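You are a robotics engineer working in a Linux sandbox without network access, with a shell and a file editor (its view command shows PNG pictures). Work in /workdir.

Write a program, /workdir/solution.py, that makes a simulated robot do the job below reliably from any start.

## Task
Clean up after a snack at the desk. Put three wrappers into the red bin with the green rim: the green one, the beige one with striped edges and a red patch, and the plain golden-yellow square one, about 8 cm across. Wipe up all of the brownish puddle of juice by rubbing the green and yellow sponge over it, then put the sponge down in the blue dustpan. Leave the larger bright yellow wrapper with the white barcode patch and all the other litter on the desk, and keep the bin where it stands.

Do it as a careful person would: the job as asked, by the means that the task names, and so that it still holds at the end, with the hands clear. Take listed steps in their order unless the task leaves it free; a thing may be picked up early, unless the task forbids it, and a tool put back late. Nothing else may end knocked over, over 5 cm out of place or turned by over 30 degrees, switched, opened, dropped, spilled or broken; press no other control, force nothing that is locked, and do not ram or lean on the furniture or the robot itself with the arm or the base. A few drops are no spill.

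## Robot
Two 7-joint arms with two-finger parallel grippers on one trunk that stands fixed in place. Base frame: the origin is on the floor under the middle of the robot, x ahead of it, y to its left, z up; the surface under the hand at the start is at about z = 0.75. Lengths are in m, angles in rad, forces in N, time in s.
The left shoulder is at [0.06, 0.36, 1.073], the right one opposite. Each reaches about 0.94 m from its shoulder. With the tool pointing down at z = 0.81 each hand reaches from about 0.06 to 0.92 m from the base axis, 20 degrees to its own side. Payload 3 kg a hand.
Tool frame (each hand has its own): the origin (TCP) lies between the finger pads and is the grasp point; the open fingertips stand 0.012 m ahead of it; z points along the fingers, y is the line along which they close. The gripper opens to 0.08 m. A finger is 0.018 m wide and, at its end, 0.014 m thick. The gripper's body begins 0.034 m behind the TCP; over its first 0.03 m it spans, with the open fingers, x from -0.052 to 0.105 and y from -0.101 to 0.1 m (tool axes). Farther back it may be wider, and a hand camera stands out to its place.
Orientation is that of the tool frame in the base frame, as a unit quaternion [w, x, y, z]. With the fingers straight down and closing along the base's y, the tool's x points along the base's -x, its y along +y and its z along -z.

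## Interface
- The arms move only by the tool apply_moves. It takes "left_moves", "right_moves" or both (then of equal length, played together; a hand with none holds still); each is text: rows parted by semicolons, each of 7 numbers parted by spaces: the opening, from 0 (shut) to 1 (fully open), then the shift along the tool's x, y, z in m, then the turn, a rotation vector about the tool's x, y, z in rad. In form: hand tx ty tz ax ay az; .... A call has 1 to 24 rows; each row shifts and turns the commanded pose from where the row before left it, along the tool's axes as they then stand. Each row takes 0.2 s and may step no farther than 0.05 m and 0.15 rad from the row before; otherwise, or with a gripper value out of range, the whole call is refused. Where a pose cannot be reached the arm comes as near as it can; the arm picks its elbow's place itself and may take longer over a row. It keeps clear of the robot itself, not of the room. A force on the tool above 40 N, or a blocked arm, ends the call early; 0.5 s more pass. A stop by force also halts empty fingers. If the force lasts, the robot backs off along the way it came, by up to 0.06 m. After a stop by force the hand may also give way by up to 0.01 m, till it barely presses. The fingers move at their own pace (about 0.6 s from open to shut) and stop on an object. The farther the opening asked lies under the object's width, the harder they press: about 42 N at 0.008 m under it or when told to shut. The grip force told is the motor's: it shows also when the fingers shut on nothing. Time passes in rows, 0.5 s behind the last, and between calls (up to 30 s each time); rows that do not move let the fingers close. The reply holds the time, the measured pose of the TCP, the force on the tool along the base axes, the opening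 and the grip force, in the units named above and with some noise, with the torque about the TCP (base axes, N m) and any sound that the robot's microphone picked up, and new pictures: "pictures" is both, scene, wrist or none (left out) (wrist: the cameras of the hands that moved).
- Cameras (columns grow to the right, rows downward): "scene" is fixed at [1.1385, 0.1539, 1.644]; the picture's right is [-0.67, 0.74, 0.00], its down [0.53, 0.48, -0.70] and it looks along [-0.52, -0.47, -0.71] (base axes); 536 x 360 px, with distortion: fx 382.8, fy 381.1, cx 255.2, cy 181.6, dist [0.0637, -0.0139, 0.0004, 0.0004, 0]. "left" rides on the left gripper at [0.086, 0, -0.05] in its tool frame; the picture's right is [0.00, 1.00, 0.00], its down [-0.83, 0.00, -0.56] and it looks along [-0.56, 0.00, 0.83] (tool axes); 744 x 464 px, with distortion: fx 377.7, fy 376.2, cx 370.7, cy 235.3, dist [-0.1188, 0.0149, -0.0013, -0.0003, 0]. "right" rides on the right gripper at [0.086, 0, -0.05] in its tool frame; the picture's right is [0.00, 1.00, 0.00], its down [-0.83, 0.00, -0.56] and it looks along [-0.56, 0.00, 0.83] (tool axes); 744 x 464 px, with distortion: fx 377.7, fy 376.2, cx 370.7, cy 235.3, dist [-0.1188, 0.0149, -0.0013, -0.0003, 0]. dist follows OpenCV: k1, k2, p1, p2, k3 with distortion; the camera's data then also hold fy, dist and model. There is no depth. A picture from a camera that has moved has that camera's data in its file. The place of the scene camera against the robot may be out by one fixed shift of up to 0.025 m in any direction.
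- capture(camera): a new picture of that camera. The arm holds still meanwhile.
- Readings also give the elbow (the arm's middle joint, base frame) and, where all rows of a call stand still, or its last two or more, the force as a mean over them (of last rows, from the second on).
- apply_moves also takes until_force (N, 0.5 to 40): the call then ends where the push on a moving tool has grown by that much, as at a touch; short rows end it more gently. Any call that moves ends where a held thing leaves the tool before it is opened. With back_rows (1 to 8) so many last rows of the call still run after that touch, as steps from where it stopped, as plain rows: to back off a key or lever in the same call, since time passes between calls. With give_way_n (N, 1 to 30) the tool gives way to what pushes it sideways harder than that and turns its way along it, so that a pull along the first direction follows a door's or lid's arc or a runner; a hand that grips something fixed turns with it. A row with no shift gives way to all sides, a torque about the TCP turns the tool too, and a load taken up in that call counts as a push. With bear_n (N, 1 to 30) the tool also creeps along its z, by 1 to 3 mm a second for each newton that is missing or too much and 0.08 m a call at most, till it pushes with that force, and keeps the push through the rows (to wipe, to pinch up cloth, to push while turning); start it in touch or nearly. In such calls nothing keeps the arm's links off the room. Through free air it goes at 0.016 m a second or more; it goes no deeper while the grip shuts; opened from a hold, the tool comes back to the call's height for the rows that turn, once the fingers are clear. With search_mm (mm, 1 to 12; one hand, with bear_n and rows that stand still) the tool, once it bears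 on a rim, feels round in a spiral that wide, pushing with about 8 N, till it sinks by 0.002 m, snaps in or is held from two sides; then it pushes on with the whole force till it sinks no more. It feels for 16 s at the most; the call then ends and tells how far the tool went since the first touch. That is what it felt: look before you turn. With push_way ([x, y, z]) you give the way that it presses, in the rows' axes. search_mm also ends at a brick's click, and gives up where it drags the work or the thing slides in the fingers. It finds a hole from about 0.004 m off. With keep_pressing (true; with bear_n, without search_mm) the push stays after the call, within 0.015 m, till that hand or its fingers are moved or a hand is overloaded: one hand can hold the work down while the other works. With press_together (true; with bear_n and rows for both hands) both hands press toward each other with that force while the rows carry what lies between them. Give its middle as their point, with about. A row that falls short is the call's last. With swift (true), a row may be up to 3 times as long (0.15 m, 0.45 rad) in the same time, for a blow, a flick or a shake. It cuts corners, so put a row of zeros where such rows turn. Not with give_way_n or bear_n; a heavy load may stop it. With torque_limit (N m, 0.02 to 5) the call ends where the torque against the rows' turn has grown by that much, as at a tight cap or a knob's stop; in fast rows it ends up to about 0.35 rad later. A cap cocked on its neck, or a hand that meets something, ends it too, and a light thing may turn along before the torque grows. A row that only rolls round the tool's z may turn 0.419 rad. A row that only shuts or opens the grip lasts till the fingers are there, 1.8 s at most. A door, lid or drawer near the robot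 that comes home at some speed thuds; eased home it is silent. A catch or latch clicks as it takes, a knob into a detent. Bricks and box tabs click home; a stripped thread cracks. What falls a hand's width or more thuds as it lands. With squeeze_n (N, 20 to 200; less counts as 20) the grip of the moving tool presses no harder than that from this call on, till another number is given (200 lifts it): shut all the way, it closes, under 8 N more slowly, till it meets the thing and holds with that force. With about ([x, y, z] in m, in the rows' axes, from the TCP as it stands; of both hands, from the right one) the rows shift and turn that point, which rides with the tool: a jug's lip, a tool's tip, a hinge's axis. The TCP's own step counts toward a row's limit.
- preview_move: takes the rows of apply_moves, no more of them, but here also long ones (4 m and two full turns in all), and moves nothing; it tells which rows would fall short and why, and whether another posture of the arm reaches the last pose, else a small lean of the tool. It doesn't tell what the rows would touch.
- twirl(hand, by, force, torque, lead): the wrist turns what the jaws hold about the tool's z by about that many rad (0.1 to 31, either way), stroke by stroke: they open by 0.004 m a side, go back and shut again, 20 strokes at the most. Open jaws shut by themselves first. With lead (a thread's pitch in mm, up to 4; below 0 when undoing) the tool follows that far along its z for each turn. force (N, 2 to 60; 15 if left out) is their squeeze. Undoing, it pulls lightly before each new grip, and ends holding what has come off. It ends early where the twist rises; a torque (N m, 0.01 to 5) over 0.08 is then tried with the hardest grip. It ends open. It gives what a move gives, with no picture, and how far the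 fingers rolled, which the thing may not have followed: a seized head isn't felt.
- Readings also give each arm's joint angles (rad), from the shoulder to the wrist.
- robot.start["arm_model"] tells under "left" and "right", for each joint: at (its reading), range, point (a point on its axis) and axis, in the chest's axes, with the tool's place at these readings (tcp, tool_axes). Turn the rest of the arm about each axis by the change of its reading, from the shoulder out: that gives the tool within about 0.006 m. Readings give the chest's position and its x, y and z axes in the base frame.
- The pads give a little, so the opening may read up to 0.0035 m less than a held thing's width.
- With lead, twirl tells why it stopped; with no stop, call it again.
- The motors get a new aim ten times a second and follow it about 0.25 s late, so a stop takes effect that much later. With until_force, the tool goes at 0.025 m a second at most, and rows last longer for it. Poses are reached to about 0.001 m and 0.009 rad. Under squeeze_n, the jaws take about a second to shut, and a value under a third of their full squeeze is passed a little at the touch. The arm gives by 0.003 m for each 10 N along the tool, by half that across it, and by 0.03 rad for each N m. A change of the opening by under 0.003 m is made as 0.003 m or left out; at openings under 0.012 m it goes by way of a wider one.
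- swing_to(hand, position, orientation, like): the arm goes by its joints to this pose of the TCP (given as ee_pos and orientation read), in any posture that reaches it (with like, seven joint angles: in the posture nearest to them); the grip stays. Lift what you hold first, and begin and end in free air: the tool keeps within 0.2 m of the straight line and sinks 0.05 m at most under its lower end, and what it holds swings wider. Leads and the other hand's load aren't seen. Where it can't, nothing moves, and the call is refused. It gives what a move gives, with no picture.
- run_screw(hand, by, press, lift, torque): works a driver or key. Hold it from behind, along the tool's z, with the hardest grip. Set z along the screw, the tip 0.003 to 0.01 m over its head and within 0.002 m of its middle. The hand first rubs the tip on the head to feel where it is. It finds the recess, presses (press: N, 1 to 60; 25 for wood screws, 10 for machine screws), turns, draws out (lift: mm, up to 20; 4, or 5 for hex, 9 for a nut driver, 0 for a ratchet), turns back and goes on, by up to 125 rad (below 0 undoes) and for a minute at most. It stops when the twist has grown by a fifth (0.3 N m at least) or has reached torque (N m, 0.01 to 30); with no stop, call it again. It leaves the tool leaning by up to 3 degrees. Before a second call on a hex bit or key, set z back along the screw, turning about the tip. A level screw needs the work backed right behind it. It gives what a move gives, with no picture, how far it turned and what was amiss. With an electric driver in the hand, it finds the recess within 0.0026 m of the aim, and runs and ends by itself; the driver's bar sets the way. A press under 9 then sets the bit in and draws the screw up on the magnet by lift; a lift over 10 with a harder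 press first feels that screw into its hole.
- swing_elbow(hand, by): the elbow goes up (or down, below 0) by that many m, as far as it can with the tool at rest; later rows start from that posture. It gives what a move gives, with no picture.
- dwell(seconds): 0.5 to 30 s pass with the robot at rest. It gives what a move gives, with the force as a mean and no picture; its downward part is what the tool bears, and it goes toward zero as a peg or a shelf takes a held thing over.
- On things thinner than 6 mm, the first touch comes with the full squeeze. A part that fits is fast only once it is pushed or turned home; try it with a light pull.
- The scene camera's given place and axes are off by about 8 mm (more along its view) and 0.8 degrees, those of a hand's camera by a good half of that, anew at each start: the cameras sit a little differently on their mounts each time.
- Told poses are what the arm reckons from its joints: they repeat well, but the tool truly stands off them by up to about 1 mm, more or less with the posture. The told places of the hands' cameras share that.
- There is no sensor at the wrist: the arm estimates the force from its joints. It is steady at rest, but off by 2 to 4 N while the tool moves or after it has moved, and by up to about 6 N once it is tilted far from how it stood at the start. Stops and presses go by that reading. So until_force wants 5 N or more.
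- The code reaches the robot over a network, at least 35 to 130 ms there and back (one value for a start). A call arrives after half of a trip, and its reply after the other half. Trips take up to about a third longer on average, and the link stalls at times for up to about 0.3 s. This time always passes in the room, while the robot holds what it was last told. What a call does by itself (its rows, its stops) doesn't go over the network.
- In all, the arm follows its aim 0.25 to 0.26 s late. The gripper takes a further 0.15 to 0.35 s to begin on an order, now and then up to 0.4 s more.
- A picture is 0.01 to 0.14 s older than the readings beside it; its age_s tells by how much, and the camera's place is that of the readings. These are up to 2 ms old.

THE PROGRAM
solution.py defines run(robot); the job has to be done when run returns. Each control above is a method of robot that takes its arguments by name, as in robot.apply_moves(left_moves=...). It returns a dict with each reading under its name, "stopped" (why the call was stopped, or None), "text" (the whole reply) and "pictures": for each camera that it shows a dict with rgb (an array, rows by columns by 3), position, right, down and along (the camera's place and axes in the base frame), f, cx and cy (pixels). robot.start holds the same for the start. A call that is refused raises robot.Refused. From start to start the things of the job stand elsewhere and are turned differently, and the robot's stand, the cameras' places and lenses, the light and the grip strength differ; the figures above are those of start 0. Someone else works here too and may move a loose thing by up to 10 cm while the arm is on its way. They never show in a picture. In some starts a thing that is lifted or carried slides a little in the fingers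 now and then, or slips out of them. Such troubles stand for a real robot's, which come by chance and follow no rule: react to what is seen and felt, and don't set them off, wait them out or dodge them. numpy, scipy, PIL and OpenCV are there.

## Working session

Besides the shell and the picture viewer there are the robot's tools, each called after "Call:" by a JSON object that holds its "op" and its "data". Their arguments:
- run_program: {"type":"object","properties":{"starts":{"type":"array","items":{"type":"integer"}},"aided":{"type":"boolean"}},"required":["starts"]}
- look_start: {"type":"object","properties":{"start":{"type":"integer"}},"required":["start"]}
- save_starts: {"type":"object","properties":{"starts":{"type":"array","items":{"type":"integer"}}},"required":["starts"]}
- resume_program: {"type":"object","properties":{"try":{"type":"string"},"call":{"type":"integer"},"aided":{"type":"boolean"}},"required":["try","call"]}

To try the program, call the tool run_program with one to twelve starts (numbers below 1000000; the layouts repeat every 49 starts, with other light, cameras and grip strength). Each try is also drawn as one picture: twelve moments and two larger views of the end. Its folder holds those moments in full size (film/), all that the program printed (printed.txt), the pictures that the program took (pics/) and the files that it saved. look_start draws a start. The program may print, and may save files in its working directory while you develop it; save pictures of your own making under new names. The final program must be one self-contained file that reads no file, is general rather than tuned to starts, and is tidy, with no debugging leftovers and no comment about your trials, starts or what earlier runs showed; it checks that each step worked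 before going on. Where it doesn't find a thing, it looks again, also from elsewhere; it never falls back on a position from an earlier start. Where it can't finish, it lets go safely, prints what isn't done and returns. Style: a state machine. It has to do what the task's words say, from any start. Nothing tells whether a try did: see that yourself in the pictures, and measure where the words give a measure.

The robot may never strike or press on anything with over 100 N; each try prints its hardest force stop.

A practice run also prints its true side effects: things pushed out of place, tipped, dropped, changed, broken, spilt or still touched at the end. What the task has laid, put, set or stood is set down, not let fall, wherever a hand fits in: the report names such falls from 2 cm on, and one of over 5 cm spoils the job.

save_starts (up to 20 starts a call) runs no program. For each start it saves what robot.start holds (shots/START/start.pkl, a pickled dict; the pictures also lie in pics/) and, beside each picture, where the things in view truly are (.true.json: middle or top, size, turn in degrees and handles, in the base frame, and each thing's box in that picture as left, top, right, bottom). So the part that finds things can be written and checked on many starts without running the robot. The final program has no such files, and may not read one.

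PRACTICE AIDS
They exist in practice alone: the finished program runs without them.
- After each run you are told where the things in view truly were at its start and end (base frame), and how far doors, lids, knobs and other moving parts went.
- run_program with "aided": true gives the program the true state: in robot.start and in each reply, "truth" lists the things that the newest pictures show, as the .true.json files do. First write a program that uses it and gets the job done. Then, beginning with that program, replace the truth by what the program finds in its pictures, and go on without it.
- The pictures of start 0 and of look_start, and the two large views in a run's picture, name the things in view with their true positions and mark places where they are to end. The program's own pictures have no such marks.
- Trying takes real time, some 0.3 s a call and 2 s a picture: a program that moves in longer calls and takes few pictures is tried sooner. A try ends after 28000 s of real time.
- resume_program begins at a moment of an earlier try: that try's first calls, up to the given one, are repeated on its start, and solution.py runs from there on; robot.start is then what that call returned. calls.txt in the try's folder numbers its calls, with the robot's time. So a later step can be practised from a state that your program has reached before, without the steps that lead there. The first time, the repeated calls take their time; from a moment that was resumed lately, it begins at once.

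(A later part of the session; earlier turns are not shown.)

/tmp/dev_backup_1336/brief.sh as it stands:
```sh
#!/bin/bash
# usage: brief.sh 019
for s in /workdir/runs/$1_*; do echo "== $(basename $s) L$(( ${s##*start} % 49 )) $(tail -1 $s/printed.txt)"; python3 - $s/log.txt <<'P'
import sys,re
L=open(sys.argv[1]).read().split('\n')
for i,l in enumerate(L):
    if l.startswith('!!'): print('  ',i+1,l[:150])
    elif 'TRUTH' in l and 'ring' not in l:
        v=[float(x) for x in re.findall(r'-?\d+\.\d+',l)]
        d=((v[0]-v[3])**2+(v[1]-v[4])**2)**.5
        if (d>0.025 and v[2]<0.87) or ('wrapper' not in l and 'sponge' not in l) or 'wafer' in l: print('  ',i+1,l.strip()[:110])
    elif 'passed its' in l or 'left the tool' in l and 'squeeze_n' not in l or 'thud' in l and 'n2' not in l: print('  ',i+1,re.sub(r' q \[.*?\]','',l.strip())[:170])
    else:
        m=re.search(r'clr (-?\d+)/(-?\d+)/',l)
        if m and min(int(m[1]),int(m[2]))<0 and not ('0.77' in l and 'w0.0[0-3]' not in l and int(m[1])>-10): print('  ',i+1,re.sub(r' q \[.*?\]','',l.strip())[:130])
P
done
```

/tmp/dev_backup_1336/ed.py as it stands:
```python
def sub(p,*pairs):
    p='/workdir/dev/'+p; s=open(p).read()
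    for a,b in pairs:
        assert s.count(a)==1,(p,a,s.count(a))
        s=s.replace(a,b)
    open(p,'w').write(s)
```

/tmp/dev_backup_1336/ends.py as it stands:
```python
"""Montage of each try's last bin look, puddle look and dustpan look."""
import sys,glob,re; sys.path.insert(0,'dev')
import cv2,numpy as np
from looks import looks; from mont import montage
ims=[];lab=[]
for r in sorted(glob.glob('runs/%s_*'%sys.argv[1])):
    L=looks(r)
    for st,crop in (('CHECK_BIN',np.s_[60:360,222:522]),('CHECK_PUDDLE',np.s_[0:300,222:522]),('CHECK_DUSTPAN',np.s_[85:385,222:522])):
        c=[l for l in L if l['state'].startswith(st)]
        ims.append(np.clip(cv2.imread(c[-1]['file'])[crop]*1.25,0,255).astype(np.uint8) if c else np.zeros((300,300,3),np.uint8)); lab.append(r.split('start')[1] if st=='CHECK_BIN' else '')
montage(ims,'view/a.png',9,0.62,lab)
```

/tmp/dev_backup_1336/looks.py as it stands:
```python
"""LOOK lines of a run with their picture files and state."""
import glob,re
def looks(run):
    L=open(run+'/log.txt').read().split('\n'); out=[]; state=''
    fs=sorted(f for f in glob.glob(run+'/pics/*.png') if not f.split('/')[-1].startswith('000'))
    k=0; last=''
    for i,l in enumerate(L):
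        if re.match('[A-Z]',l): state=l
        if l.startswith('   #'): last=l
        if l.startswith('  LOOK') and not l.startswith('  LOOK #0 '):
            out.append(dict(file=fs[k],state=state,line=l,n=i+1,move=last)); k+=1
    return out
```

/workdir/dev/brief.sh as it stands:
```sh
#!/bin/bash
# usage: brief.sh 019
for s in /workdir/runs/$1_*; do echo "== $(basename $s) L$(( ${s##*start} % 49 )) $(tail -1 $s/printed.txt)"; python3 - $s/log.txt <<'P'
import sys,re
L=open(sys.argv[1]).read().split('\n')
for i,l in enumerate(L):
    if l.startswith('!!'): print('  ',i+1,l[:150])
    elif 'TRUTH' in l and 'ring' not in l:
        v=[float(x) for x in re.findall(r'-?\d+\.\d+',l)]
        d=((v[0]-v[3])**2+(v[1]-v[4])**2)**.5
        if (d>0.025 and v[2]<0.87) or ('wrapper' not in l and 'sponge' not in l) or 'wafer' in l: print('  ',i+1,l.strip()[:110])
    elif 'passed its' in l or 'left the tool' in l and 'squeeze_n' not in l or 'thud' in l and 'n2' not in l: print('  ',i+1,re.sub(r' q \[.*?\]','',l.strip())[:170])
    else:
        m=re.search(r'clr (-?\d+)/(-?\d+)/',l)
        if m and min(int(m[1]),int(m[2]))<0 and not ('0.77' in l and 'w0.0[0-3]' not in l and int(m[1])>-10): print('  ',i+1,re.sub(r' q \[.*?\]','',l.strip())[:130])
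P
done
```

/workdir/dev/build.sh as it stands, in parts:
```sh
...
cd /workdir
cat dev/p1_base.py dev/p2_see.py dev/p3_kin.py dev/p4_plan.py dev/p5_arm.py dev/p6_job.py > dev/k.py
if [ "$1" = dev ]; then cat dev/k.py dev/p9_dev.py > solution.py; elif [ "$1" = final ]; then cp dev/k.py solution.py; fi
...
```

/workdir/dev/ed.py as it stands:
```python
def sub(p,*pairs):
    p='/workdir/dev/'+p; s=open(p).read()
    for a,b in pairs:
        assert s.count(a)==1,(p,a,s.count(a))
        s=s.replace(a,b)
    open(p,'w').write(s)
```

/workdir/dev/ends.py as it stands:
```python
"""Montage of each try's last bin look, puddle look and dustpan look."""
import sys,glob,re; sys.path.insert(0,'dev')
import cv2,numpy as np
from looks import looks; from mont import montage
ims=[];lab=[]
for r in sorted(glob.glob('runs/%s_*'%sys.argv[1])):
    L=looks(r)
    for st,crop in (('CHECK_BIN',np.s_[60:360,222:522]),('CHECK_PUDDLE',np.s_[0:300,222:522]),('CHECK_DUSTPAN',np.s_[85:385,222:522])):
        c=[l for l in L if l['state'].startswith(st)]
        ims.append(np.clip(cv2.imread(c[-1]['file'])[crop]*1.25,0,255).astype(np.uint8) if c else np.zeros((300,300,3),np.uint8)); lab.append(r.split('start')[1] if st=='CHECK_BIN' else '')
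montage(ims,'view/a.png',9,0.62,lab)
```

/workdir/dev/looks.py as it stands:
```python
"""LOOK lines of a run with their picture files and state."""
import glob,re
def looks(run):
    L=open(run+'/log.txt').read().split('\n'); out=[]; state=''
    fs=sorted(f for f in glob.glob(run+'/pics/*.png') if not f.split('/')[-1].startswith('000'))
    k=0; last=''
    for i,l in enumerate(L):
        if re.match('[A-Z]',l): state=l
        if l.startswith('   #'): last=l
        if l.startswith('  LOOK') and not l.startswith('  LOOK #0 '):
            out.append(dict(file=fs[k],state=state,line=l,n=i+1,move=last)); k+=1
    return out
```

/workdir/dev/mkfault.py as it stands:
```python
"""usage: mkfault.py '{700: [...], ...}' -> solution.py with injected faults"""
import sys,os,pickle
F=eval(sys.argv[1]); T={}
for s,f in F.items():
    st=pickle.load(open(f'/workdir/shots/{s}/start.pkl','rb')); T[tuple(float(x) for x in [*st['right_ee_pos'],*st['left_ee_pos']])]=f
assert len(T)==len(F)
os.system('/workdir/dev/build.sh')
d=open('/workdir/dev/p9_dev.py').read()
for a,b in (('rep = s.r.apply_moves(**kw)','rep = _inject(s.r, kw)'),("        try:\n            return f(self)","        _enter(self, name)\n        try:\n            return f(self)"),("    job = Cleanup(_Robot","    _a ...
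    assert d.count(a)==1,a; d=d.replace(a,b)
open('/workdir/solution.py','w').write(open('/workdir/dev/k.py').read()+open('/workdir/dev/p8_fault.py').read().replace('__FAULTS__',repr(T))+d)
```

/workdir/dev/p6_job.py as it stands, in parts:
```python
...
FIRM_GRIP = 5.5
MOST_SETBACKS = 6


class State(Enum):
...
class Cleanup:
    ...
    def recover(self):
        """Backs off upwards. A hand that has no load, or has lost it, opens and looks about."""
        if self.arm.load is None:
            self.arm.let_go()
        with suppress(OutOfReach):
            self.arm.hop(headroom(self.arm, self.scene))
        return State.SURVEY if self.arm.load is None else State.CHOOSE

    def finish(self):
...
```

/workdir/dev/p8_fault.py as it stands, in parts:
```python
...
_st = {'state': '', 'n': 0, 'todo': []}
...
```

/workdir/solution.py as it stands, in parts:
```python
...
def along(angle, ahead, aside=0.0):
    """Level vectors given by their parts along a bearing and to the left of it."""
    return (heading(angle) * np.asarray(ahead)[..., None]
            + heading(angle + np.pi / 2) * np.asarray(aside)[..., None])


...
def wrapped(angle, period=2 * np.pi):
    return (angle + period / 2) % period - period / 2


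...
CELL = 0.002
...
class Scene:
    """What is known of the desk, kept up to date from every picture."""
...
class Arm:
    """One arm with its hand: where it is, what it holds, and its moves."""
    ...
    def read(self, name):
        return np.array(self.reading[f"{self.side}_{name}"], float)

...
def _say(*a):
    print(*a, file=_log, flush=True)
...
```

Call:
{"op": "run_program", "data": {"starts": [2530,2527,2514,2524,2461,2464,2471,2472,2486,2489,2497,2498]}}

```text
start 2530: the program ran to its end; ended at 203 s after 92 calls; force stops 0; side effects: none; picture: runs/034_start2530/film.png
truly, at the start (base frame, m): toffee wrapper middle [0.318, -0.013, 0.757], turned -126.0 degrees; red bin middle [0.68, -0.25, 0.849], turned -90.0 degrees; pea snack wrapper middle [0.561, -0.035, 0.755], turned 29.0 degrees; cake wrapper middle [0.734, 0.01, 0.754], turned -135.0 degrees; sponge middle [0.501, -0.212, 0.766]; desk dustpan middle [0.748, -0.54, 0.778], turned -13.0 degrees; green bin ring middle [0.68, -0.25, 0.938], turned -90.0 degrees; wafer wrapper middle [0.42, -0.393, 0.756], turned -39.0 degrees
truly, at the end (base frame, m): red bin middle [0.68, -0.25, 0.849], turned -90.0 degrees; pea snack wrapper middle [0.689, -0.249, 0.758]; cake wrapper middle [0.677, -0.245, 0.763]; sponge middle [0.701, -0.528, 0.769], turned 177.0 degrees; desk dustpan middle [0.748, -0.54, 0.778], turned -13.0 degrees; green bin ring middle [0.68, -0.25, 0.938], turned -90.0 degrees; wafer wrapper middle [0.42, -0.393, 0.756], turned -39.0 degrees
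t=203 calls=92 cpu=29

start 2527: the program ran to its end; ended at 198 s after 86 calls; force stops 0; side effects: none; picture: runs/034_start2527/film.png
truly, at the start (base frame, m): toffee wrapper middle [0.329, -0.035, 0.757], turned 33.0 degrees; red bin middle [0.785, -0.234, 0.849], turned -86.0 degrees; pea snack wrapper middle [0.517, -0.045, 0.755], turned -138.0 degrees; cake wrapper middle [0.775, -0.002, 0.754], turned 54.0 degrees; sponge middle [0.569, -0.174, 0.766]; desk dustpan middle [0.867, -0.466, 0.778], turned 178.0 degrees; green bin ring middle [0.785, -0.234, 0.938], turned -86.0 degrees
truly, at the end (base frame, m): toffee wrapper middle [0.77, -0.208, 0.772]; red bin middle [0.785, -0.234, 0.849], turned -86.0 degrees; pea snack wrapper middle [0.809, -0.255, 0.758]; cake wrapper middle [0.787, -0.219, 0.764]; sponge middle [0.906, -0.472, 0.769], turned 12.0 degrees; desk dustpan middle [0.867, -0.466, 0.778], turned 178.0 degrees
t=198 calls=86 cpu=29

start 2514: the program ran to its end; ended at 194 s after 88 calls; force stops 0; side effects: none; picture: runs/034_start2514/film.png
truly, at the start (base frame, m): toffee wrapper middle [0.331, -0.02, 0.757], turned 50.0 degrees; red bin middle [0.706, -0.274, 0.849], turned 177.0 degrees; pea snack wrapper middle [0.549, -0.027, 0.755], turned 13.0 degrees; cake wrapper middle [0.801, 0.001, 0.754], turned 33.0 degrees; sponge middle [0.518, -0.229, 0.766]; desk dustpan middle [0.803, -0.57, 0.778], turned -30.0 degrees; green bin ring middle [0.706, -0.274, 0.938], turned 177.0 degrees
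truly, at the end (base frame, m): red bin middle [0.706, -0.274, 0.849], turned 177.0 degrees; pea snack wrapper middle [0.712, -0.308, 0.758]; cake wrapper middle [0.702, -0.27, 0.762]; sponge middle [0.754, -0.551, 0.769], turned -9.0 degrees; desk dustpan middle [0.803, -0.57, 0.778], turned -30.0 degrees; green bin ring middle [0.706, -0.274, 0.938], turned 177.0 degrees
t=194 calls=88 cpu=29

start 2524: the program ran to its end; ended at 209 s after 91 calls; force stops 0; side effects: none; picture: runs/034_start2524/film.png
truly, at the start (base frame, m): toffee wrapper middle [0.258, -0.065, 0.757], turned -123.0 degrees; red bin middle [0.68, -0.25, 0.849], turned -90.0 degrees; pea snack wrapper middle [0.588, -0.075, 0.755], turned 75.0 degrees; cake wrapper middle [0.756, -0.052, 0.754], turned 162.0 degrees; sponge middle [0.507, -0.219, 0.766]; desk dustpan middle [0.813, -0.543, 0.778], turned 176.0 degrees; green bin ring middle [0.68, -0.25, 0.938], turned -90.0 degrees; pink star cap middle [0.928, -0.084, 0.994], turned -90.0 degrees
truly, at the end (base frame, m): red bin middle [0.68, -0.25, 0.849], turned -90.0 degrees; pea snack wrapper middle [0.681, -0.279, 0.758]; cake wrapper middle [0.675, -0.252, 0.764]; sponge middle [0.856, -0.548, 0.769], turned -171.0 degrees; desk dustpan middle [0.813, -0.543, 0.778], turned 176.0 degrees; green bin ring middle [0.68, -0.25, 0.938], turned -90.0 degrees; wafer wrapper middle [0.42, -0.393, 0.756], turned -39.0 degrees
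t=209 calls=91 cpu=29

start 2461: the program ran to its end; ended at 204 s after 91 calls; force stops 0; side effects: none; picture: runs/034_start2461/film.png
truly, at the start (base frame, m): toffee wrapper middle [0.308, 0.033, 0.757], turned 12.0 degrees; red bin middle [0.68, -0.25, 0.849], turned -90.0 degrees; pea snack wrapper middle [0.548, -0.045, 0.755], turned 129.0 degrees; cake wrapper middle [0.736, -0.013, 0.754], turned 149.0 degrees; sponge middle [0.497, -0.18, 0.766]; desk dustpan middle [0.707, -0.507, 0.778], turned -86.0 degrees; green bin ring middle [0.68, -0.25, 0.938], turned -90.0 degrees; wafer wrapper middle [0.42, -0.393, 0.756], turned -39.0 degrees
truly, at the end (base frame, m): red bin middle [0.68, -0.25, 0.849], turned -90.0 degrees; pea snack wrapper middle [0.668, -0.273, 0.758]; cake wrapper middle [0.674, -0.242, 0.763]; sponge middle [0.699, -0.449, 0.769], turned 89.0 degrees; desk dustpan middle [0.707, -0.507, 0.778], turned -86.0 degrees; green bin ring middle [0.68, -0.25, 0.938], turned -90.0 degrees
t=204 calls=91 cpu=31

start 2464: the program ran to its end; ended at 192 s after 86 calls; force stops 1, the hardest at 40 N; side effects: none; picture: runs/034_start2464/film.png
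truly, at the start (base frame, m): toffee wrapper middle [0.333, -0.065, 0.757], turned 117.0 degrees; red bin middle [0.746, -0.298, 0.849], turned -91.0 degrees; pea snack wrapper middle [0.53, -0.07, 0.755], turned -107.0 degrees; cake wrapper middle [0.827, -0.096, 0.754], turned -59.0 degrees; sponge middle [0.511, -0.27, 0.766]; desk dustpan middle [0.793, -0.589, 0.778], turned 111.0 degrees; wafer wrapper middle [0.47, -0.443, 0.756], turned -39.0 degrees; green bin ring middle [0.746, -0.298, 0.938], turned -91.0 degrees
truly, at the end (base frame, m): toffee wrapper middle [0.754, -0.295, 0.779]; red bin middle [0.746, -0.298, 0.849], turned -91.0 degrees; pea snack wrapper middle [0.763, -0.3, 0.758]; cake wrapper middle [0.741, -0.296, 0.766]; sponge middle [0.804, -0.636, 0.769], turned 115.0 degrees; desk dustpan middle [0.793, -0.589, 0.778], turned 111.0 degrees
t=192 calls=86 cpu=28

start 2471: the program ran to its end; ended at 195 s after 85 calls; force stops 0; side effects: none; picture: runs/034_start2471/film.png
truly, at the start (base frame, m): toffee wrapper middle [0.43, 0.026, 0.757], turned 64.0 degrees; red bin middle [0.83, -0.262, 0.849], turned 86.0 degrees; pea snack wrapper middle [0.596, -0.05, 0.755], turned -132.0 degrees; cake wrapper middle [0.881, -0.072, 0.754], turned 180.0 degrees; sponge middle [0.598, -0.208, 0.766]; desk dustpan middle [0.851, -0.56, 0.778], turned 25.0 degrees; green bin ring middle [0.83, -0.262, 0.938], turned 86.0 degrees; wafer wrapper middle [0.52, -0.393, 0.756], turned -39.0 degrees
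truly, at the end (base frame, m): toffee wrapper middle [0.81, -0.282, 0.785]; red bin middle [0.83, -0.262, 0.849], turned 86.0 degrees; pea snack wrapper middle [0.84, -0.27, 0.759]; cake wrapper middle [0.822, -0.26, 0.77]; sponge middle [0.801, -0.589, 0.769], turned 17.0 degrees; desk dustpan middle [0.851, -0.56, 0.778], turned 25.0 degrees
t=195 calls=85 cpu=29

start 2472: the program ran to its end; ended at 191 s after 85 calls; force stops 0; side effects: none; picture: runs/034_start2472/film.png
truly, at the start (base frame, m): toffee wrapper middle [0.474, -0.094, 0.757], turned 77.0 degrees; red bin middle [0.786, -0.235, 0.849], turned -113.0 degrees; pea snack wrapper middle [0.731, -0.012, 0.755], turned -40.0 degrees; cake wrapper middle [0.858, 0.014, 0.754], turned -101.0 degrees; sponge middle [0.57, -0.216, 0.766]; desk dustpan middle [0.876, -0.56, 0.778], turned 110.0 degrees; green bin ring middle [0.786, -0.235, 0.938], turned -113.0 degrees
truly, at the end (base frame, m): toffee wrapper middle [0.798, -0.251, 0.776]; red bin middle [0.786, -0.235, 0.849], turned -113.0 degrees; pea snack wrapper middle [0.784, -0.269, 0.759]; cake wrapper middle [0.792, -0.233, 0.763]; sponge middle [0.87, -0.615, 0.769], turned 139.0 degrees; desk dustpan middle [0.876, -0.56, 0.778], turned 110.0 degrees
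t=191 calls=85 cpu=27

start 2486: the program ran to its end; ended at 193 s after 86 calls; force stops 0; side effects: none; picture: runs/034_start2486/film.png
truly, at the start (base frame, m): toffee wrapper middle [0.44, -0.067, 0.757], turned -23.0 degrees; red bin middle [0.71, -0.245, 0.849], turned -16.0 degrees; pea snack wrapper middle [0.57, 0.028, 0.755], turned -143.0 degrees; cake wrapper middle [0.754, -0.008, 0.754], turned 70.0 degrees; sponge middle [0.53, -0.19, 0.766]; desk dustpan middle [0.748, -0.577, 0.778], turned 76.0 degrees; green bin ring middle [0.71, -0.245, 0.938], turned -16.0 degrees
truly, at the end (base frame, m): toffee wrapper middle [0.72, -0.242, 0.778]; red bin middle [0.71, -0.245, 0.849], turned -16.0 degrees; pea snack wrapper middle [0.723, -0.243, 0.758]; cake wrapper middle [0.718, -0.255, 0.763]; sponge middle [0.733, -0.626, 0.769], turned 86.0 degrees; desk dustpan middle [0.748, -0.577, 0.778], turned 76.0 degrees
t=193 calls=86 cpu=27

start 2489: the program ran to its end; ended at 188 s after 83 calls; force stops 0; side effects: none; picture: runs/034_start2489/film.png
truly, at the start (base frame, m): toffee wrapper middle [0.381, 0.028, 0.757], turned 108.0 degrees; red bin middle [0.73, -0.25, 0.849], turned -90.0 degrees; pea snack wrapper middle [0.484, -0.062, 0.755], turned -94.0 degrees; cake wrapper middle [0.656, -0.053, 0.754], turned 165.0 degrees; sponge middle [0.527, -0.225, 0.766]; desk dustpan middle [0.796, -0.525, 0.778], turned 155.0 degrees; wafer wrapper middle [0.47, -0.393, 0.756], turned -39.0 degrees; green bin ring middle [0.73, -0.25, 0.938], turned -90.0 degrees
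truly, at the end (base frame, m): toffee wrapper middle [0.739, -0.267, 0.78]; red bin middle [0.73, -0.25, 0.849], turned -90.0 degrees; pea snack wrapper middle [0.733, -0.263, 0.758]; cake wrapper middle [0.727, -0.252, 0.768]; sponge middle [0.841, -0.543, 0.769], turned -22.0 degrees; desk dustpan middle [0.796, -0.525, 0.778], turned 155.0 degrees
t=188 calls=83 cpu=27

start 2497: the program ran to its end; ended at 193 s after 85 calls; force stops 0; side effects: none; picture: runs/034_start2497/film.png
truly, at the start (base frame, m): toffee wrapper middle [0.295, -0.141, 0.757], turned -44.0 degrees; red bin middle [0.73, -0.25, 0.849], turned -90.0 degrees; pea snack wrapper middle [0.53, -0.032, 0.755], turned 14.0 degrees; cake wrapper middle [0.659, -0.056, 0.754], turned 104.0 degrees; sponge middle [0.506, -0.186, 0.766]; desk dustpan middle [0.765, -0.507, 0.778], turned 98.0 degrees; green bin ring middle [0.73, -0.25, 0.938], turned -90.0 degrees
truly, at the end (base frame, m): red bin middle [0.73, -0.25, 0.849], turned -90.0 degrees; pea snack wrapper middle [0.719, -0.263, 0.758]; cake wrapper middle [0.719, -0.265, 0.769]; sponge middle [0.77, -0.564, 0.769], turned -18.0 degrees; desk dustpan middle [0.765, -0.507, 0.778], turned 98.0 degrees
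t=193 calls=85 cpu=28

start 2498: the program ran to its end; ended at 193 s after 86 calls; force stops 0; side effects: none; picture: runs/034_start2498/film.png
truly, at the start (base frame, m): toffee wrapper middle [0.412, -0.103, 0.757], turned 168.0 degrees; red bin middle [0.802, -0.265, 0.849], turned 9.0 degrees; pea snack wrapper middle [0.474, 0.02, 0.755], turned 143.0 degrees; cake wrapper middle [0.829, -0.022, 0.754], turned 72.0 degrees; sponge middle [0.581, -0.168, 0.766]; desk dustpan middle [0.85, -0.528, 0.778], turned -90.0 degrees; wafer wrapper middle [0.52, -0.393, 0.756], turned -39.0 degrees; green bin ring middle [0.802, -0.265, 0.938], turned 9.0 degrees
truly, at the end (base frame, m): toffee wrapper middle [0.802, -0.24, 0.777]; red bin middle [0.802, -0.265, 0.849], turned 9.0 degrees; pea snack wrapper middle [0.824, -0.263, 0.76]; cake wrapper middle [0.817, -0.266, 0.764]; sponge middle [0.839, -0.48, 0.769], turned 86.0 degrees; desk dustpan middle [0.85, -0.528, 0.778], turned -90.0 degrees
t=193 calls=86 cpu=28
```

```bash
cd /workdir; dev/brief.sh 034 | grep -v '^==' | cut -c1-170; grep -c swing_elbow runs/034*/log.txt | sed 's#runs/034_start##; s#/log.txt##' | tr '\n' ' '; echo; grep -A4 swing_elbow runs/034_start2530/log.txt | grep -v plan_ | sed 's/ F \[[^]]*\]//' | cut -c1-150 | tail -8; python3 dev/ends.py 034
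```

```text
   76 #44 t94.8 r n2 [0.336 -0.063 0.762 0.431 0.000 -0.002] F [-1 -0 -0] w0.0018 g31 clr 46/99/99 {'bear_n': 4, 'squeeze_n': 20} stopped in row 1: passed its limit at 40
   102 #59 t127.8 r n5 [0.528 -0.230 0.800 1.487 0.209 0.045] F [-0 -0 1] w0.0797 g0 clr -1/99/99
   141 #87 t194.4 r n9 [0.693 -0.529 0.781 -0.232 0.342 -0.084] F [-1 -0 3] w0.0340 g8 clr 30/-2/32 {'until_force': 5} stopped in row 9: 
   142 #88 t195.8 r n2 [0.693 -0.529 0.780 -0.232 0.342 -0.084] F [-1 0 -1] w0.0740 g0 clr 21/-2/32
2461:0 2464:0 2471:0 2472:0 2486:0 2489:0 2497:0 2498:0 2514:0 2524:3 2527:0 2530:3 
   #83 swing_elbow {'hand': 'right', 'by': 0.1} None [0.692 -0.529 0.888] [0.1 0.5 -0.3 2.1 0.4 0.3 -0.3]
   #84 swing_elbow {'hand': 'right', 'by': 0.1} None [0.693 -0.529 0.888] [0.1 0.5 -0.3 2.1 0.4 0.3 -0.3]
   #85 swing_elbow {'hand': 'right', 'by': 0.1} None [0.693 -0.529 0.888] [0.1 0.5 -0.3 2.1 0.4 0.3 -0.3]
   #86 t192.0 r n5 [0.693 -0.529 0.804 -0.234 0.351 -0.082] w0.0336 g8 clr 50/11/36 q [-0.1 0.7 -0.1 2.0 0.5 0.1 -0.4]  
   #87 t194.4 r n9 [0.693 -0.529 0.781 -0.232 0.342 -0.084] w0.0340 g8 clr 30/-2/32 q [-0.1 0.7 -0.1 2.0 0.5 0.1 -0.4] {'until_force': 5} stopped in r
   #88 t195.8 r n2 [0.693 -0.529 0.780 -0.232 0.342 -0.084] w0.0740 g0 clr 21/-2/32 q [-0.1 0.7 -0.1 2.0 0.5 0.1 -0.4]  
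   #89 t196.8 r n2 [0.693 -0.529 0.808 -0.232 0.342 -0.084] w0.0740 g0 clr 34/13/37 q [-0.0 0.7 -0.2 2.0 0.5 0.1 -0.4]  
```

View /workdir/view/a.png

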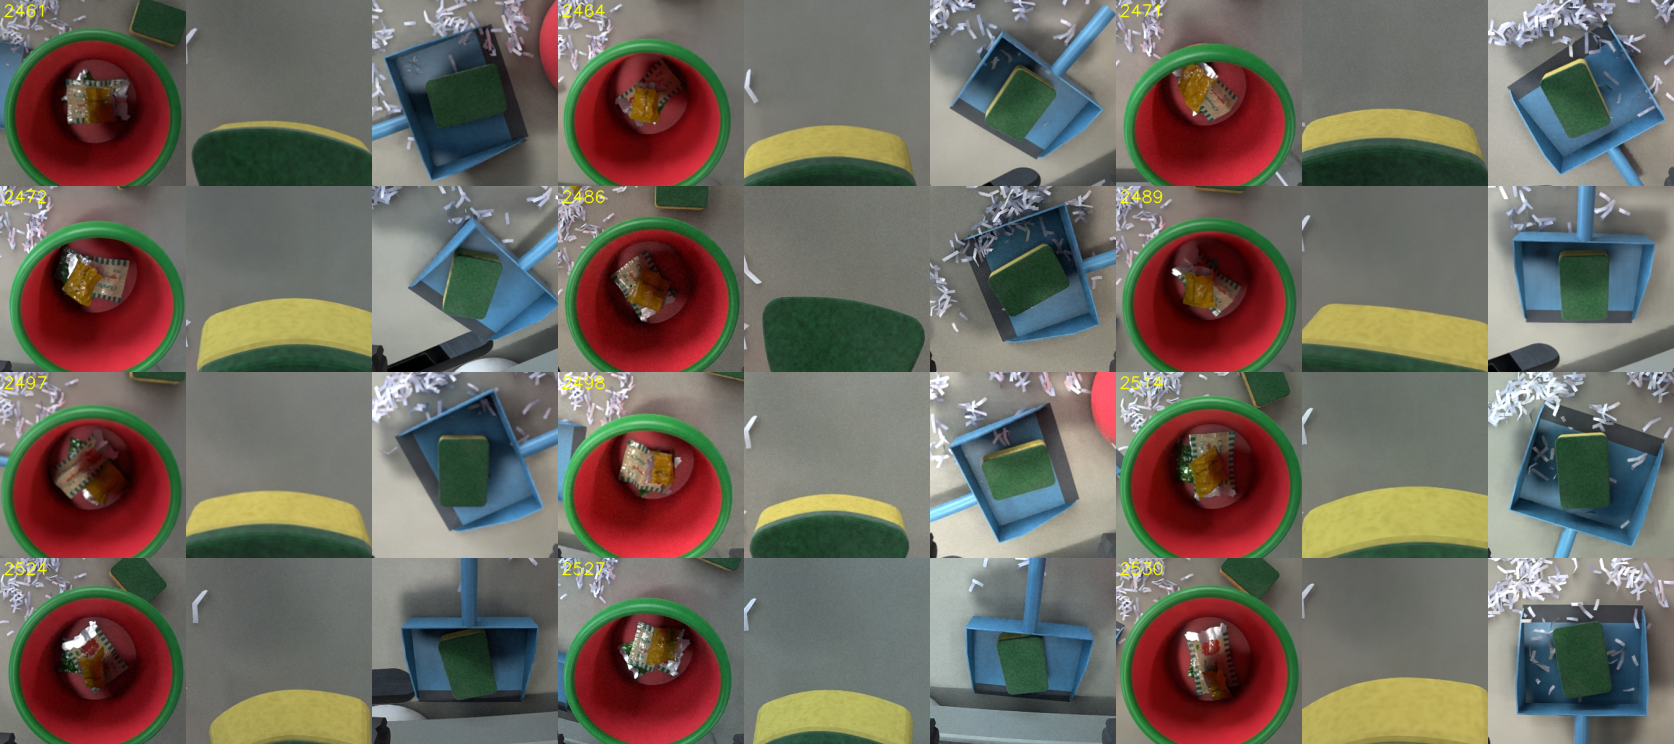

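```bash
cd /workdir/dev; python3 - <<'P'
from ed import sub
sub('p6_job.py',
('''        """Backs off upwards. A hand that has no load, or has lost it, opens and looks about."""
''','''        """Backs off upwards. An empty hand opens and looks about; a load may be gripped anew."""
'''),
('''        return State.SURVEY if self.arm.load is None else State.CHOOSE
''','''        if self.arm.load is None:
            return State.SURVEY
        return State.SET_ASIDE if self.setbacks[self.job] == REGRIP_AFTER else State.CHOOSE
'''),
('''MOST_SETBACKS = 6
''','''REGRIP_AFTER = 2
MOST_SETBACKS = 7
'''))
s=open('p8_fault.py').read()
if '_note0' not in s:
    s+='''
# ('bias', thing, job, ahead, aside): the thing is seen off its place until the first touch-down meant for it
_note0, _touch0 = Scene._note, Arm.touch_down
def _bias(name):
    return [f for f in _st['todo'] if f[0] == 'bias' and f[1] == name and _job[0].job == f[2]]
def _biased_note(self, seen, name, thing):
    for f in _bias(name) if thing is not None else ():
        d = along(wrapped(thing.yaw, np.pi) if name == 'sponge' else 0.0, f[3], f[4]); thing.centre = thing.centre + d; thing.doubt = min(thing.doubt, 0.01)
        if thing.mask is not None and name != 'sponge': thing.mask = np.roll(thing.mask, (round(d[0] / CELL), round(d[1] / CELL)), (0, 1))
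    _note0(self, seen, name, thing)
def _biased_touch(self, *a, **k):
    job = _job[0].job
    name = {'take_sponge': 'sponge', 'pinch_wrapper': job, 'discard_wrapper': 'bin', 'stow_sponge': 'dustpan'}.get(_st['state'])
    for f in _bias(name): _st['todo'].remove(f); _say('!! INJECT', f)
    return _touch0(self, *a, **k)
Scene._note, Arm.touch_down = _biased_note, _biased_touch
'''
    open('p8_fault.py','w').write(s)
P
cd /workdir; python3 dev/mkfault.py "{716:[('bias','sponge','puddle',0.035,0.0),('bias','green wrapper','green wrapper',0.0,0.045)],717:[('bias','sponge','puddle',-0.035,0.0),('bias','beige wrapper','beige wrapper',0.05,0.0)],718:[('bias','sponge','puddle',0.0,0.03),('bias','golden wrapper','golden wrapper',0.04,0.0),('bias','dustpan','sponge',0.0,0.06)],719:[('bias','bin','beige wrapper',-0.07,0.0),('bias','dustpan','sponge',-0.07,0.0),('bias','green wrapper','green wrapper',-0.08,0.0)],1002:[('bias','beige wrapper','beige wrapper',-0.055,0.0),('bias','bin','golden wrapper',0.0,0.05),('bias','sponge','puddle',-0.09,0.0)],1003:[('bias','beige wrapper','beige wrapper',0.0,-0.05),('bias','sponge','puddle',0.045,0.01),('bias','golden wrapper','golden wrapper',0.0,-0.05)]}"; python3 -m py_compile solution.py
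```

```text
(no output)
```

Call:
{"op": "run_program", "data": {"starts": [716,717,718,719,1002,1003], "aided": true}}

```text
start 716: the program ran to its end; ended at 220 s after 99 calls; force stops 1, the hardest at 40 N; side effects: none; picture: runs/035_start716/film.png
truly, at the start (base frame, m): toffee wrapper middle [0.325, -0.076, 0.757], turned -56.0 degrees; red bin middle [0.68, -0.25, 0.849], turned -90.0 degrees; pea snack wrapper middle [0.542, -0.078, 0.755], turned -27.0 degrees; cake wrapper middle [0.75, 0.015, 0.754], turned -166.0 degrees; sponge middle [0.46, -0.213, 0.766]; desk dustpan middle [0.741, -0.571, 0.778], turned 17.0 degrees; green bin ring middle [0.68, -0.25, 0.938], turned -90.0 degrees
truly, at the end (base frame, m): red bin middle [0.68, -0.25, 0.849], turned -90.0 degrees; pea snack wrapper middle [0.697, -0.282, 0.757]; cake wrapper middle [0.678, -0.239, 0.765]; sponge middle [0.721, -0.578, 0.789], turned -162.0 degrees; desk dustpan middle [0.742, -0.571, 0.778], turned 17.0 degrees; green bin ring middle [0.68, -0.25, 0.938], turned -90.0 degrees
CHECK_PUDDLE: some juice is left
t=220 calls=99 cpu=28

start 717: the program ran to its end; ended at 239 s after 111 calls; force stops 0; side effects: none; picture: runs/035_start717/film.png
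truly, at the start (base frame, m): toffee wrapper middle [0.318, -0.013, 0.757], turned -126.0 degrees; red bin middle [0.68, -0.25, 0.849], turned -90.0 degrees; pea snack wrapper middle [0.561, -0.035, 0.755], turned 29.0 degrees; cake wrapper middle [0.734, 0.01, 0.754], turned -135.0 degrees; sponge middle [0.501, -0.212, 0.766]; desk dustpan middle [0.748, -0.54, 0.778], turned -13.0 degrees; green bin ring middle [0.68, -0.25, 0.938], turned -90.0 degrees; wafer wrapper middle [0.42, -0.393, 0.756], turned -39.0 degrees
truly, at the end (base frame, m): toffee wrapper middle [0.691, -0.252, 0.773]; red bin middle [0.68, -0.25, 0.849], turned -90.0 degrees; pea snack wrapper middle [0.685, -0.245, 0.761]; cake wrapper middle [0.621, -0.277, 0.817]; sponge middle [0.697, -0.528, 0.769], turned 177.0 degrees; desk dustpan middle [0.748, -0.54, 0.778], turned -13.0 degrees; green bin ring middle [0.68, -0.25, 0.938], turned -90.0 degrees
TAKE_SPONGE: the sponge is badly gripped
t=239 calls=111 cpu=35

start 718: the program ran to its end; ended at 318 s after 143 calls; force stops 0; side effects: sponge tipped; picture: runs/035_start718/film.png
truly, at the start (base frame, m): toffee wrapper middle [0.466, 0.026, 0.757], turned 77.0 degrees; red bin middle [0.754, -0.242, 0.849], turned 16.0 degrees; pea snack wrapper middle [0.595, 0.016, 0.755], turned 124.0 degrees; cake wrapper middle [0.742, 0.013, 0.754], turned 37.0 degrees; sponge middle [0.53, -0.19, 0.766]; desk dustpan middle [0.785, -0.606, 0.778], turned 74.0 degrees; green bin ring middle [0.754, -0.242, 0.938], turned 16.0 degrees; pink star cap middle [0.978, -0.084, 0.994], turned -90.0 degrees
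truly, at the end (base frame, m): toffee wrapper middle [0.727, -0.22, 0.772]; red bin middle [0.754, -0.242, 0.849], turned 16.0 degrees; pea snack wrapper middle [0.756, -0.235, 0.758]; cake wrapper middle [0.754, -0.244, 0.765]; sponge middle [0.768, -0.577, 0.785], turned 161.0 degrees; desk dustpan middle [0.796, -0.57, 0.778], turned 72.0 degrees
PINCH_WRAPPER: the fingers missed the golden wrapper
TAKE_SPONGE: the fingers met something on their way down
CHECK_DUSTPAN: the sponge is nowhere to be seen
t=318 calls=143 cpu=46

start 719: the program ran to its end; ended at 242 s after 115 calls; force stops 0; side effects: none; picture: runs/035_start719/film.png
truly, at the start (base frame, m): toffee wrapper middle [0.397, -0.088, 0.757], turned 109.0 degrees; red bin middle [0.755, -0.314, 0.849], turned -17.0 degrees; pea snack wrapper middle [0.584, 0.027, 0.755], turned -73.0 degrees; cake wrapper middle [0.813, -0.088, 0.754], turned 160.0 degrees; sponge middle [0.609, -0.116, 0.766]; desk dustpan middle [0.779, -0.623, 0.778], turned 32.0 degrees; green bin ring middle [0.755, -0.314, 0.938], turned -17.0 degrees
truly, at the end (base frame, m): toffee wrapper middle [0.742, -0.3, 0.772]; red bin middle [0.74, -0.305, 0.849], turned -21.0 degrees; pea snack wrapper middle [0.765, -0.271, 0.759]; cake wrapper middle [0.704, -0.314, 0.77]; sponge middle [0.732, -0.651, 0.769], turned 19.0 degrees; desk dustpan middle [0.777, -0.622, 0.778], turned 31.0 degrees
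PINCH_WRAPPER: the fingers missed the green wrapper
CHECK_DUSTPAN: the sponge is not within the dustpan
t=242 calls=115 cpu=34

start 1002: the program ran to its end; ended at 258 s after 114 calls; force stops 0; side effects: none; picture: runs/035_start1002/film.png
truly, at the start (base frame, m): toffee wrapper middle [0.474, -0.094, 0.757], turned 77.0 degrees; red bin middle [0.786, -0.235, 0.849], turned -113.0 degrees; pea snack wrapper middle [0.731, -0.012, 0.755], turned -40.0 degrees; cake wrapper middle [0.858, 0.014, 0.754], turned -101.0 degrees; sponge middle [0.57, -0.216, 0.766]; desk dustpan middle [0.876, -0.56, 0.778], turned 110.0 degrees; green bin ring middle [0.786, -0.235, 0.938], turned -113.0 degrees
truly, at the end (base frame, m): toffee wrapper middle [0.779, -0.184, 0.771]; red bin middle [0.786, -0.221, 0.849], turned -108.0 degrees; pea snack wrapper middle [0.794, -0.249, 0.758]; cake wrapper middle [0.781, -0.214, 0.764]; sponge middle [0.877, -0.614, 0.769], turned 142.0 degrees; desk dustpan middle [0.876, -0.56, 0.778], turned 110.0 degrees
PINCH_WRAPPER: the fingers missed the beige wrapper
TAKE_SPONGE: the fingers missed the sponge
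t=258 calls=114 cpu=34

start 1003: the program ran to its end; ended at 309 s after 145 calls; force stops 1, the hardest at 45 N; side effects: none; picture: runs/035_start1003/film.png
truly, at the start (base frame, m): toffee wrapper middle [0.326, -0.106, 0.757], turned -87.0 degrees; red bin middle [0.715, -0.248, 0.849], turned 20.0 degrees; pea snack wrapper middle [0.617, -0.008, 0.755], turned -49.0 degrees; cake wrapper middle [0.832, 0.005, 0.754], turned -55.0 degrees; sponge middle [0.442, -0.099, 0.766]; desk dustpan middle [0.784, -0.515, 0.778], turned 10.0 degrees; green bin ring middle [0.715, -0.248, 0.938], turned 20.0 degrees
truly, at the end (base frame, m): toffee wrapper middle [0.723, -0.219, 0.769]; red bin middle [0.715, -0.248, 0.849], turned 20.0 degrees; pea snack wrapper middle [0.72, -0.263, 0.758]; cake wrapper middle [0.716, -0.243, 0.762]; sponge middle [0.73, -0.52, 0.769]; desk dustpan middle [0.784, -0.515, 0.778], turned 10.0 degrees
DISCARD_WRAPPER: the beige wrapper may have been lost on the way
PINCH_WRAPPER: the beige wrapper is out of reach
PINCH_WRAPPER: the fingers missed the golden wrapper
TAKE_SPONGE: the fingers missed the sponge
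t=308 calls=145 cpu=46
```

```bash
cd /workdir; python3 dev/ends.py 035; for s in 716 718; do echo == $s; awk '/^TAKE_SPONGE/{p=1} p' runs/035_start$s/log.txt | sed 's/ q \[[^]]*\]//; s/ F \[/ F[/' | grep -E '^[A-Z!]|TRUTH|until_force|squeeze|DEBUG|plan_stow|plan_sponge' | cut -c1-150 | head -42; done
```

```text
== 716
TAKE_SPONGE puddle t112
  plan_sponge_grip r cost 1.8 [0.466 -0.249 0.776 1.677 0.149 0.025] {'lean': 0.009, 'offset': -0.002, 'roll': -0.151} 0.3s
  plan_sponge_grip r cost 1.5 [0.466 -0.247 0.776 1.654 0.145 0.022] {'lean': 0.009, 'offset': -0.001, 'roll': -0.146} 0.3s
!! INJECT ('bias', 'sponge', 'puddle', 0.035, 0.0)
   #65 t131.7 r n7 [0.465 -0.247 0.775 1.654 0.144 0.023] F[-1 2 2] w0.0794 g0 clr -9/99/99 {'until_force': 5} 
   #66 t133.5 r n2 [0.466 -0.247 0.776 1.654 0.145 0.027] F[-1 1 3] w0.0338 g8 clr -1/99/99 {'squeeze_n': 200} 
WIPE puddle t134
   #70 t140.9 r n10 [0.357 -0.236 0.774 2.092 -0.006 0.010] F[0 0 5] w0.0338 g7 clr 58/99/99 {'until_force': 12} 
CHECK_PUDDLE puddle t163
  DEBUG (38, 0, 1009)
!! TROUBLE check_puddle Trouble('some juice is left')
RECOVER puddle t167
WIPE puddle t169
   #81 t174.4 r n11 [0.372 -0.270 0.772 0.433 0.010 0.002] F[-1 -2 7] w0.0338 g8 clr 27/99/99 {'until_force': 12} 
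CHECK_PUDDLE puddle t197
  DEBUG (0, 0, 38)
STOW_SPONGE sponge t198
  plan_stow r cost 0.1 [0.691 -0.588 0.779 0.201 0.010 0.006] {'x': 0.0, 'y': 0.001, 'tilt': 0.001, 'roll': 0.004, 'offset': -0.001} 0.4s
   #94 t211.2 r n9 [0.692 -0.588 0.779 0.202 0.015 0.010] F[-1 0 4] w0.0338 g8 clr 13/74/78 {'until_force': 5} stopped in row 9: touch
      TRUTH sponge [0.723 -0.579 0.786] -> [0.721 -0.578 0.789]
CHECK_DUSTPAN sponge t214
FINISH sponge t216
== 718
TAKE_SPONGE puddle t133
  plan_sponge_grip r cost 1.8 [0.559 -0.183 0.776 1.675 0.087 -0.337] {'lean': -0.344, 'offset': -0.005, 'roll': -0.051} 0.3s
  plan_sponge_grip r cost 1.8 [0.559 -0.189 0.776 1.669 0.104 -0.404] {'lean': -0.412, 'offset': -0.002, 'roll': -0.063} 0.3s
!! INJECT ('bias', 'sponge', 'puddle', 0.0, 0.03)
   #72 t156.8 r n8 [0.559 -0.188 0.792 1.679 0.102 -0.408] F[-2 0 5] w0.0797 g0 clr -5/87/87 {'until_force': 5} stopped in row 5: touch
   #73 t158.3 r n6 [0.559 -0.189 0.787 1.666 0.092 -0.402] F[-2 1 6] w0.0797 g0 clr -6/83/84 {'until_force': 5} stopped in row 4: touch
   #74 t159.6 r n5 [0.560 -0.189 0.787 1.663 0.111 -0.399] F[-2 -2 8] w0.0797 g1 clr -6/85/85 {'until_force': 5} stopped in row 3: touch
!! TROUBLE take_sponge Trouble('the fingers met something on their way down')
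RECOVER puddle t160
SURVEY puddle t162
TAKE_SPONGE puddle t169
  plan_sponge_grip r cost 0.4 [0.528 -0.190 0.776 1.569 0.057 -0.021] {'lean': -0.021, 'offset': -0.0, 'roll': -0.057} 0.3s
  plan_sponge_grip r cost 0.3 [0.527 -0.191 0.776 1.569 0.057 -0.028] {'lean': -0.028, 'offset': -0.0, 'roll': -0.058} 0.3s
   #87 t189.0 r n8 [0.528 -0.191 0.775 1.575 0.061 -0.035] F[-1 -2 1] w0.0797 g0 clr -7/99/99 {'until_force': 5} 
   #88 t191.1 r n2 [0.528 -0.191 0.777 1.575 0.057 -0.028] F[-1 -1 3] w0.0346 g9 clr 0/99/99 {'squeeze_n': 200} 
WIPE puddle t192
   #92 t199.2 r n11 [0.405 -0.233 0.772 2.033 0.013 -0.025] F[-1 -0 7] w0.0348 g9 clr 56/99/99 {'until_force': 12} 
CHECK_PUDDLE puddle t222
  DEBUG (0, 71, 1039)
STOW_SPONGE sponge t225
  plan_stow r cost 0.1 [0.769 -0.601 0.781 -0.296 0.001 0.028] {'x': -0.007, 'y': -0.001, 'tilt': 0.021, 'roll': 0.027, 'offset': -0.0} 0.3s
      TRUTH desk dustpan [0.785 -0.606 0.778] -> [0.788 -0.590 0.778]
!! INJECT ('bias', 'dustpan', 'sponge', 0.0, 0.06)
      TRUTH desk dustpan [0.788 -0.590 0.778] -> [0.791 -0.589 0.778]
   #104 t237.4 r n9 [0.770 -0.601 0.780 -0.303 0.007 0.029] F[-2 0 4] w0.0343 g8 clr 11/99/99 {'until_force': 5} 
      TRUTH sponge [0.770 -0.601 0.769] -> [0.771 -0.596 0.769]
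      TRUTH desk dustpan [0.791 -0.589 0.778] -> [0.796 -0.570 0.778]
      TRUTH sponge [0.771 -0.596 0.769] -> [0.772 -0.592 0.774]
CHECK_DUSTPAN sponge t241
      TRUTH sponge [0.772 -0.592 0.774] -> [0.768 -0.577 0.785]
!! TROUBLE check_dustpan Trouble('the sponge is nowhere to be seen')
RECOVER sponge t288
SURVEY sponge t291
TAKE_SPONGE sponge t296
CHECK_DUSTPAN sponge t308
FINISH sponge t314
```

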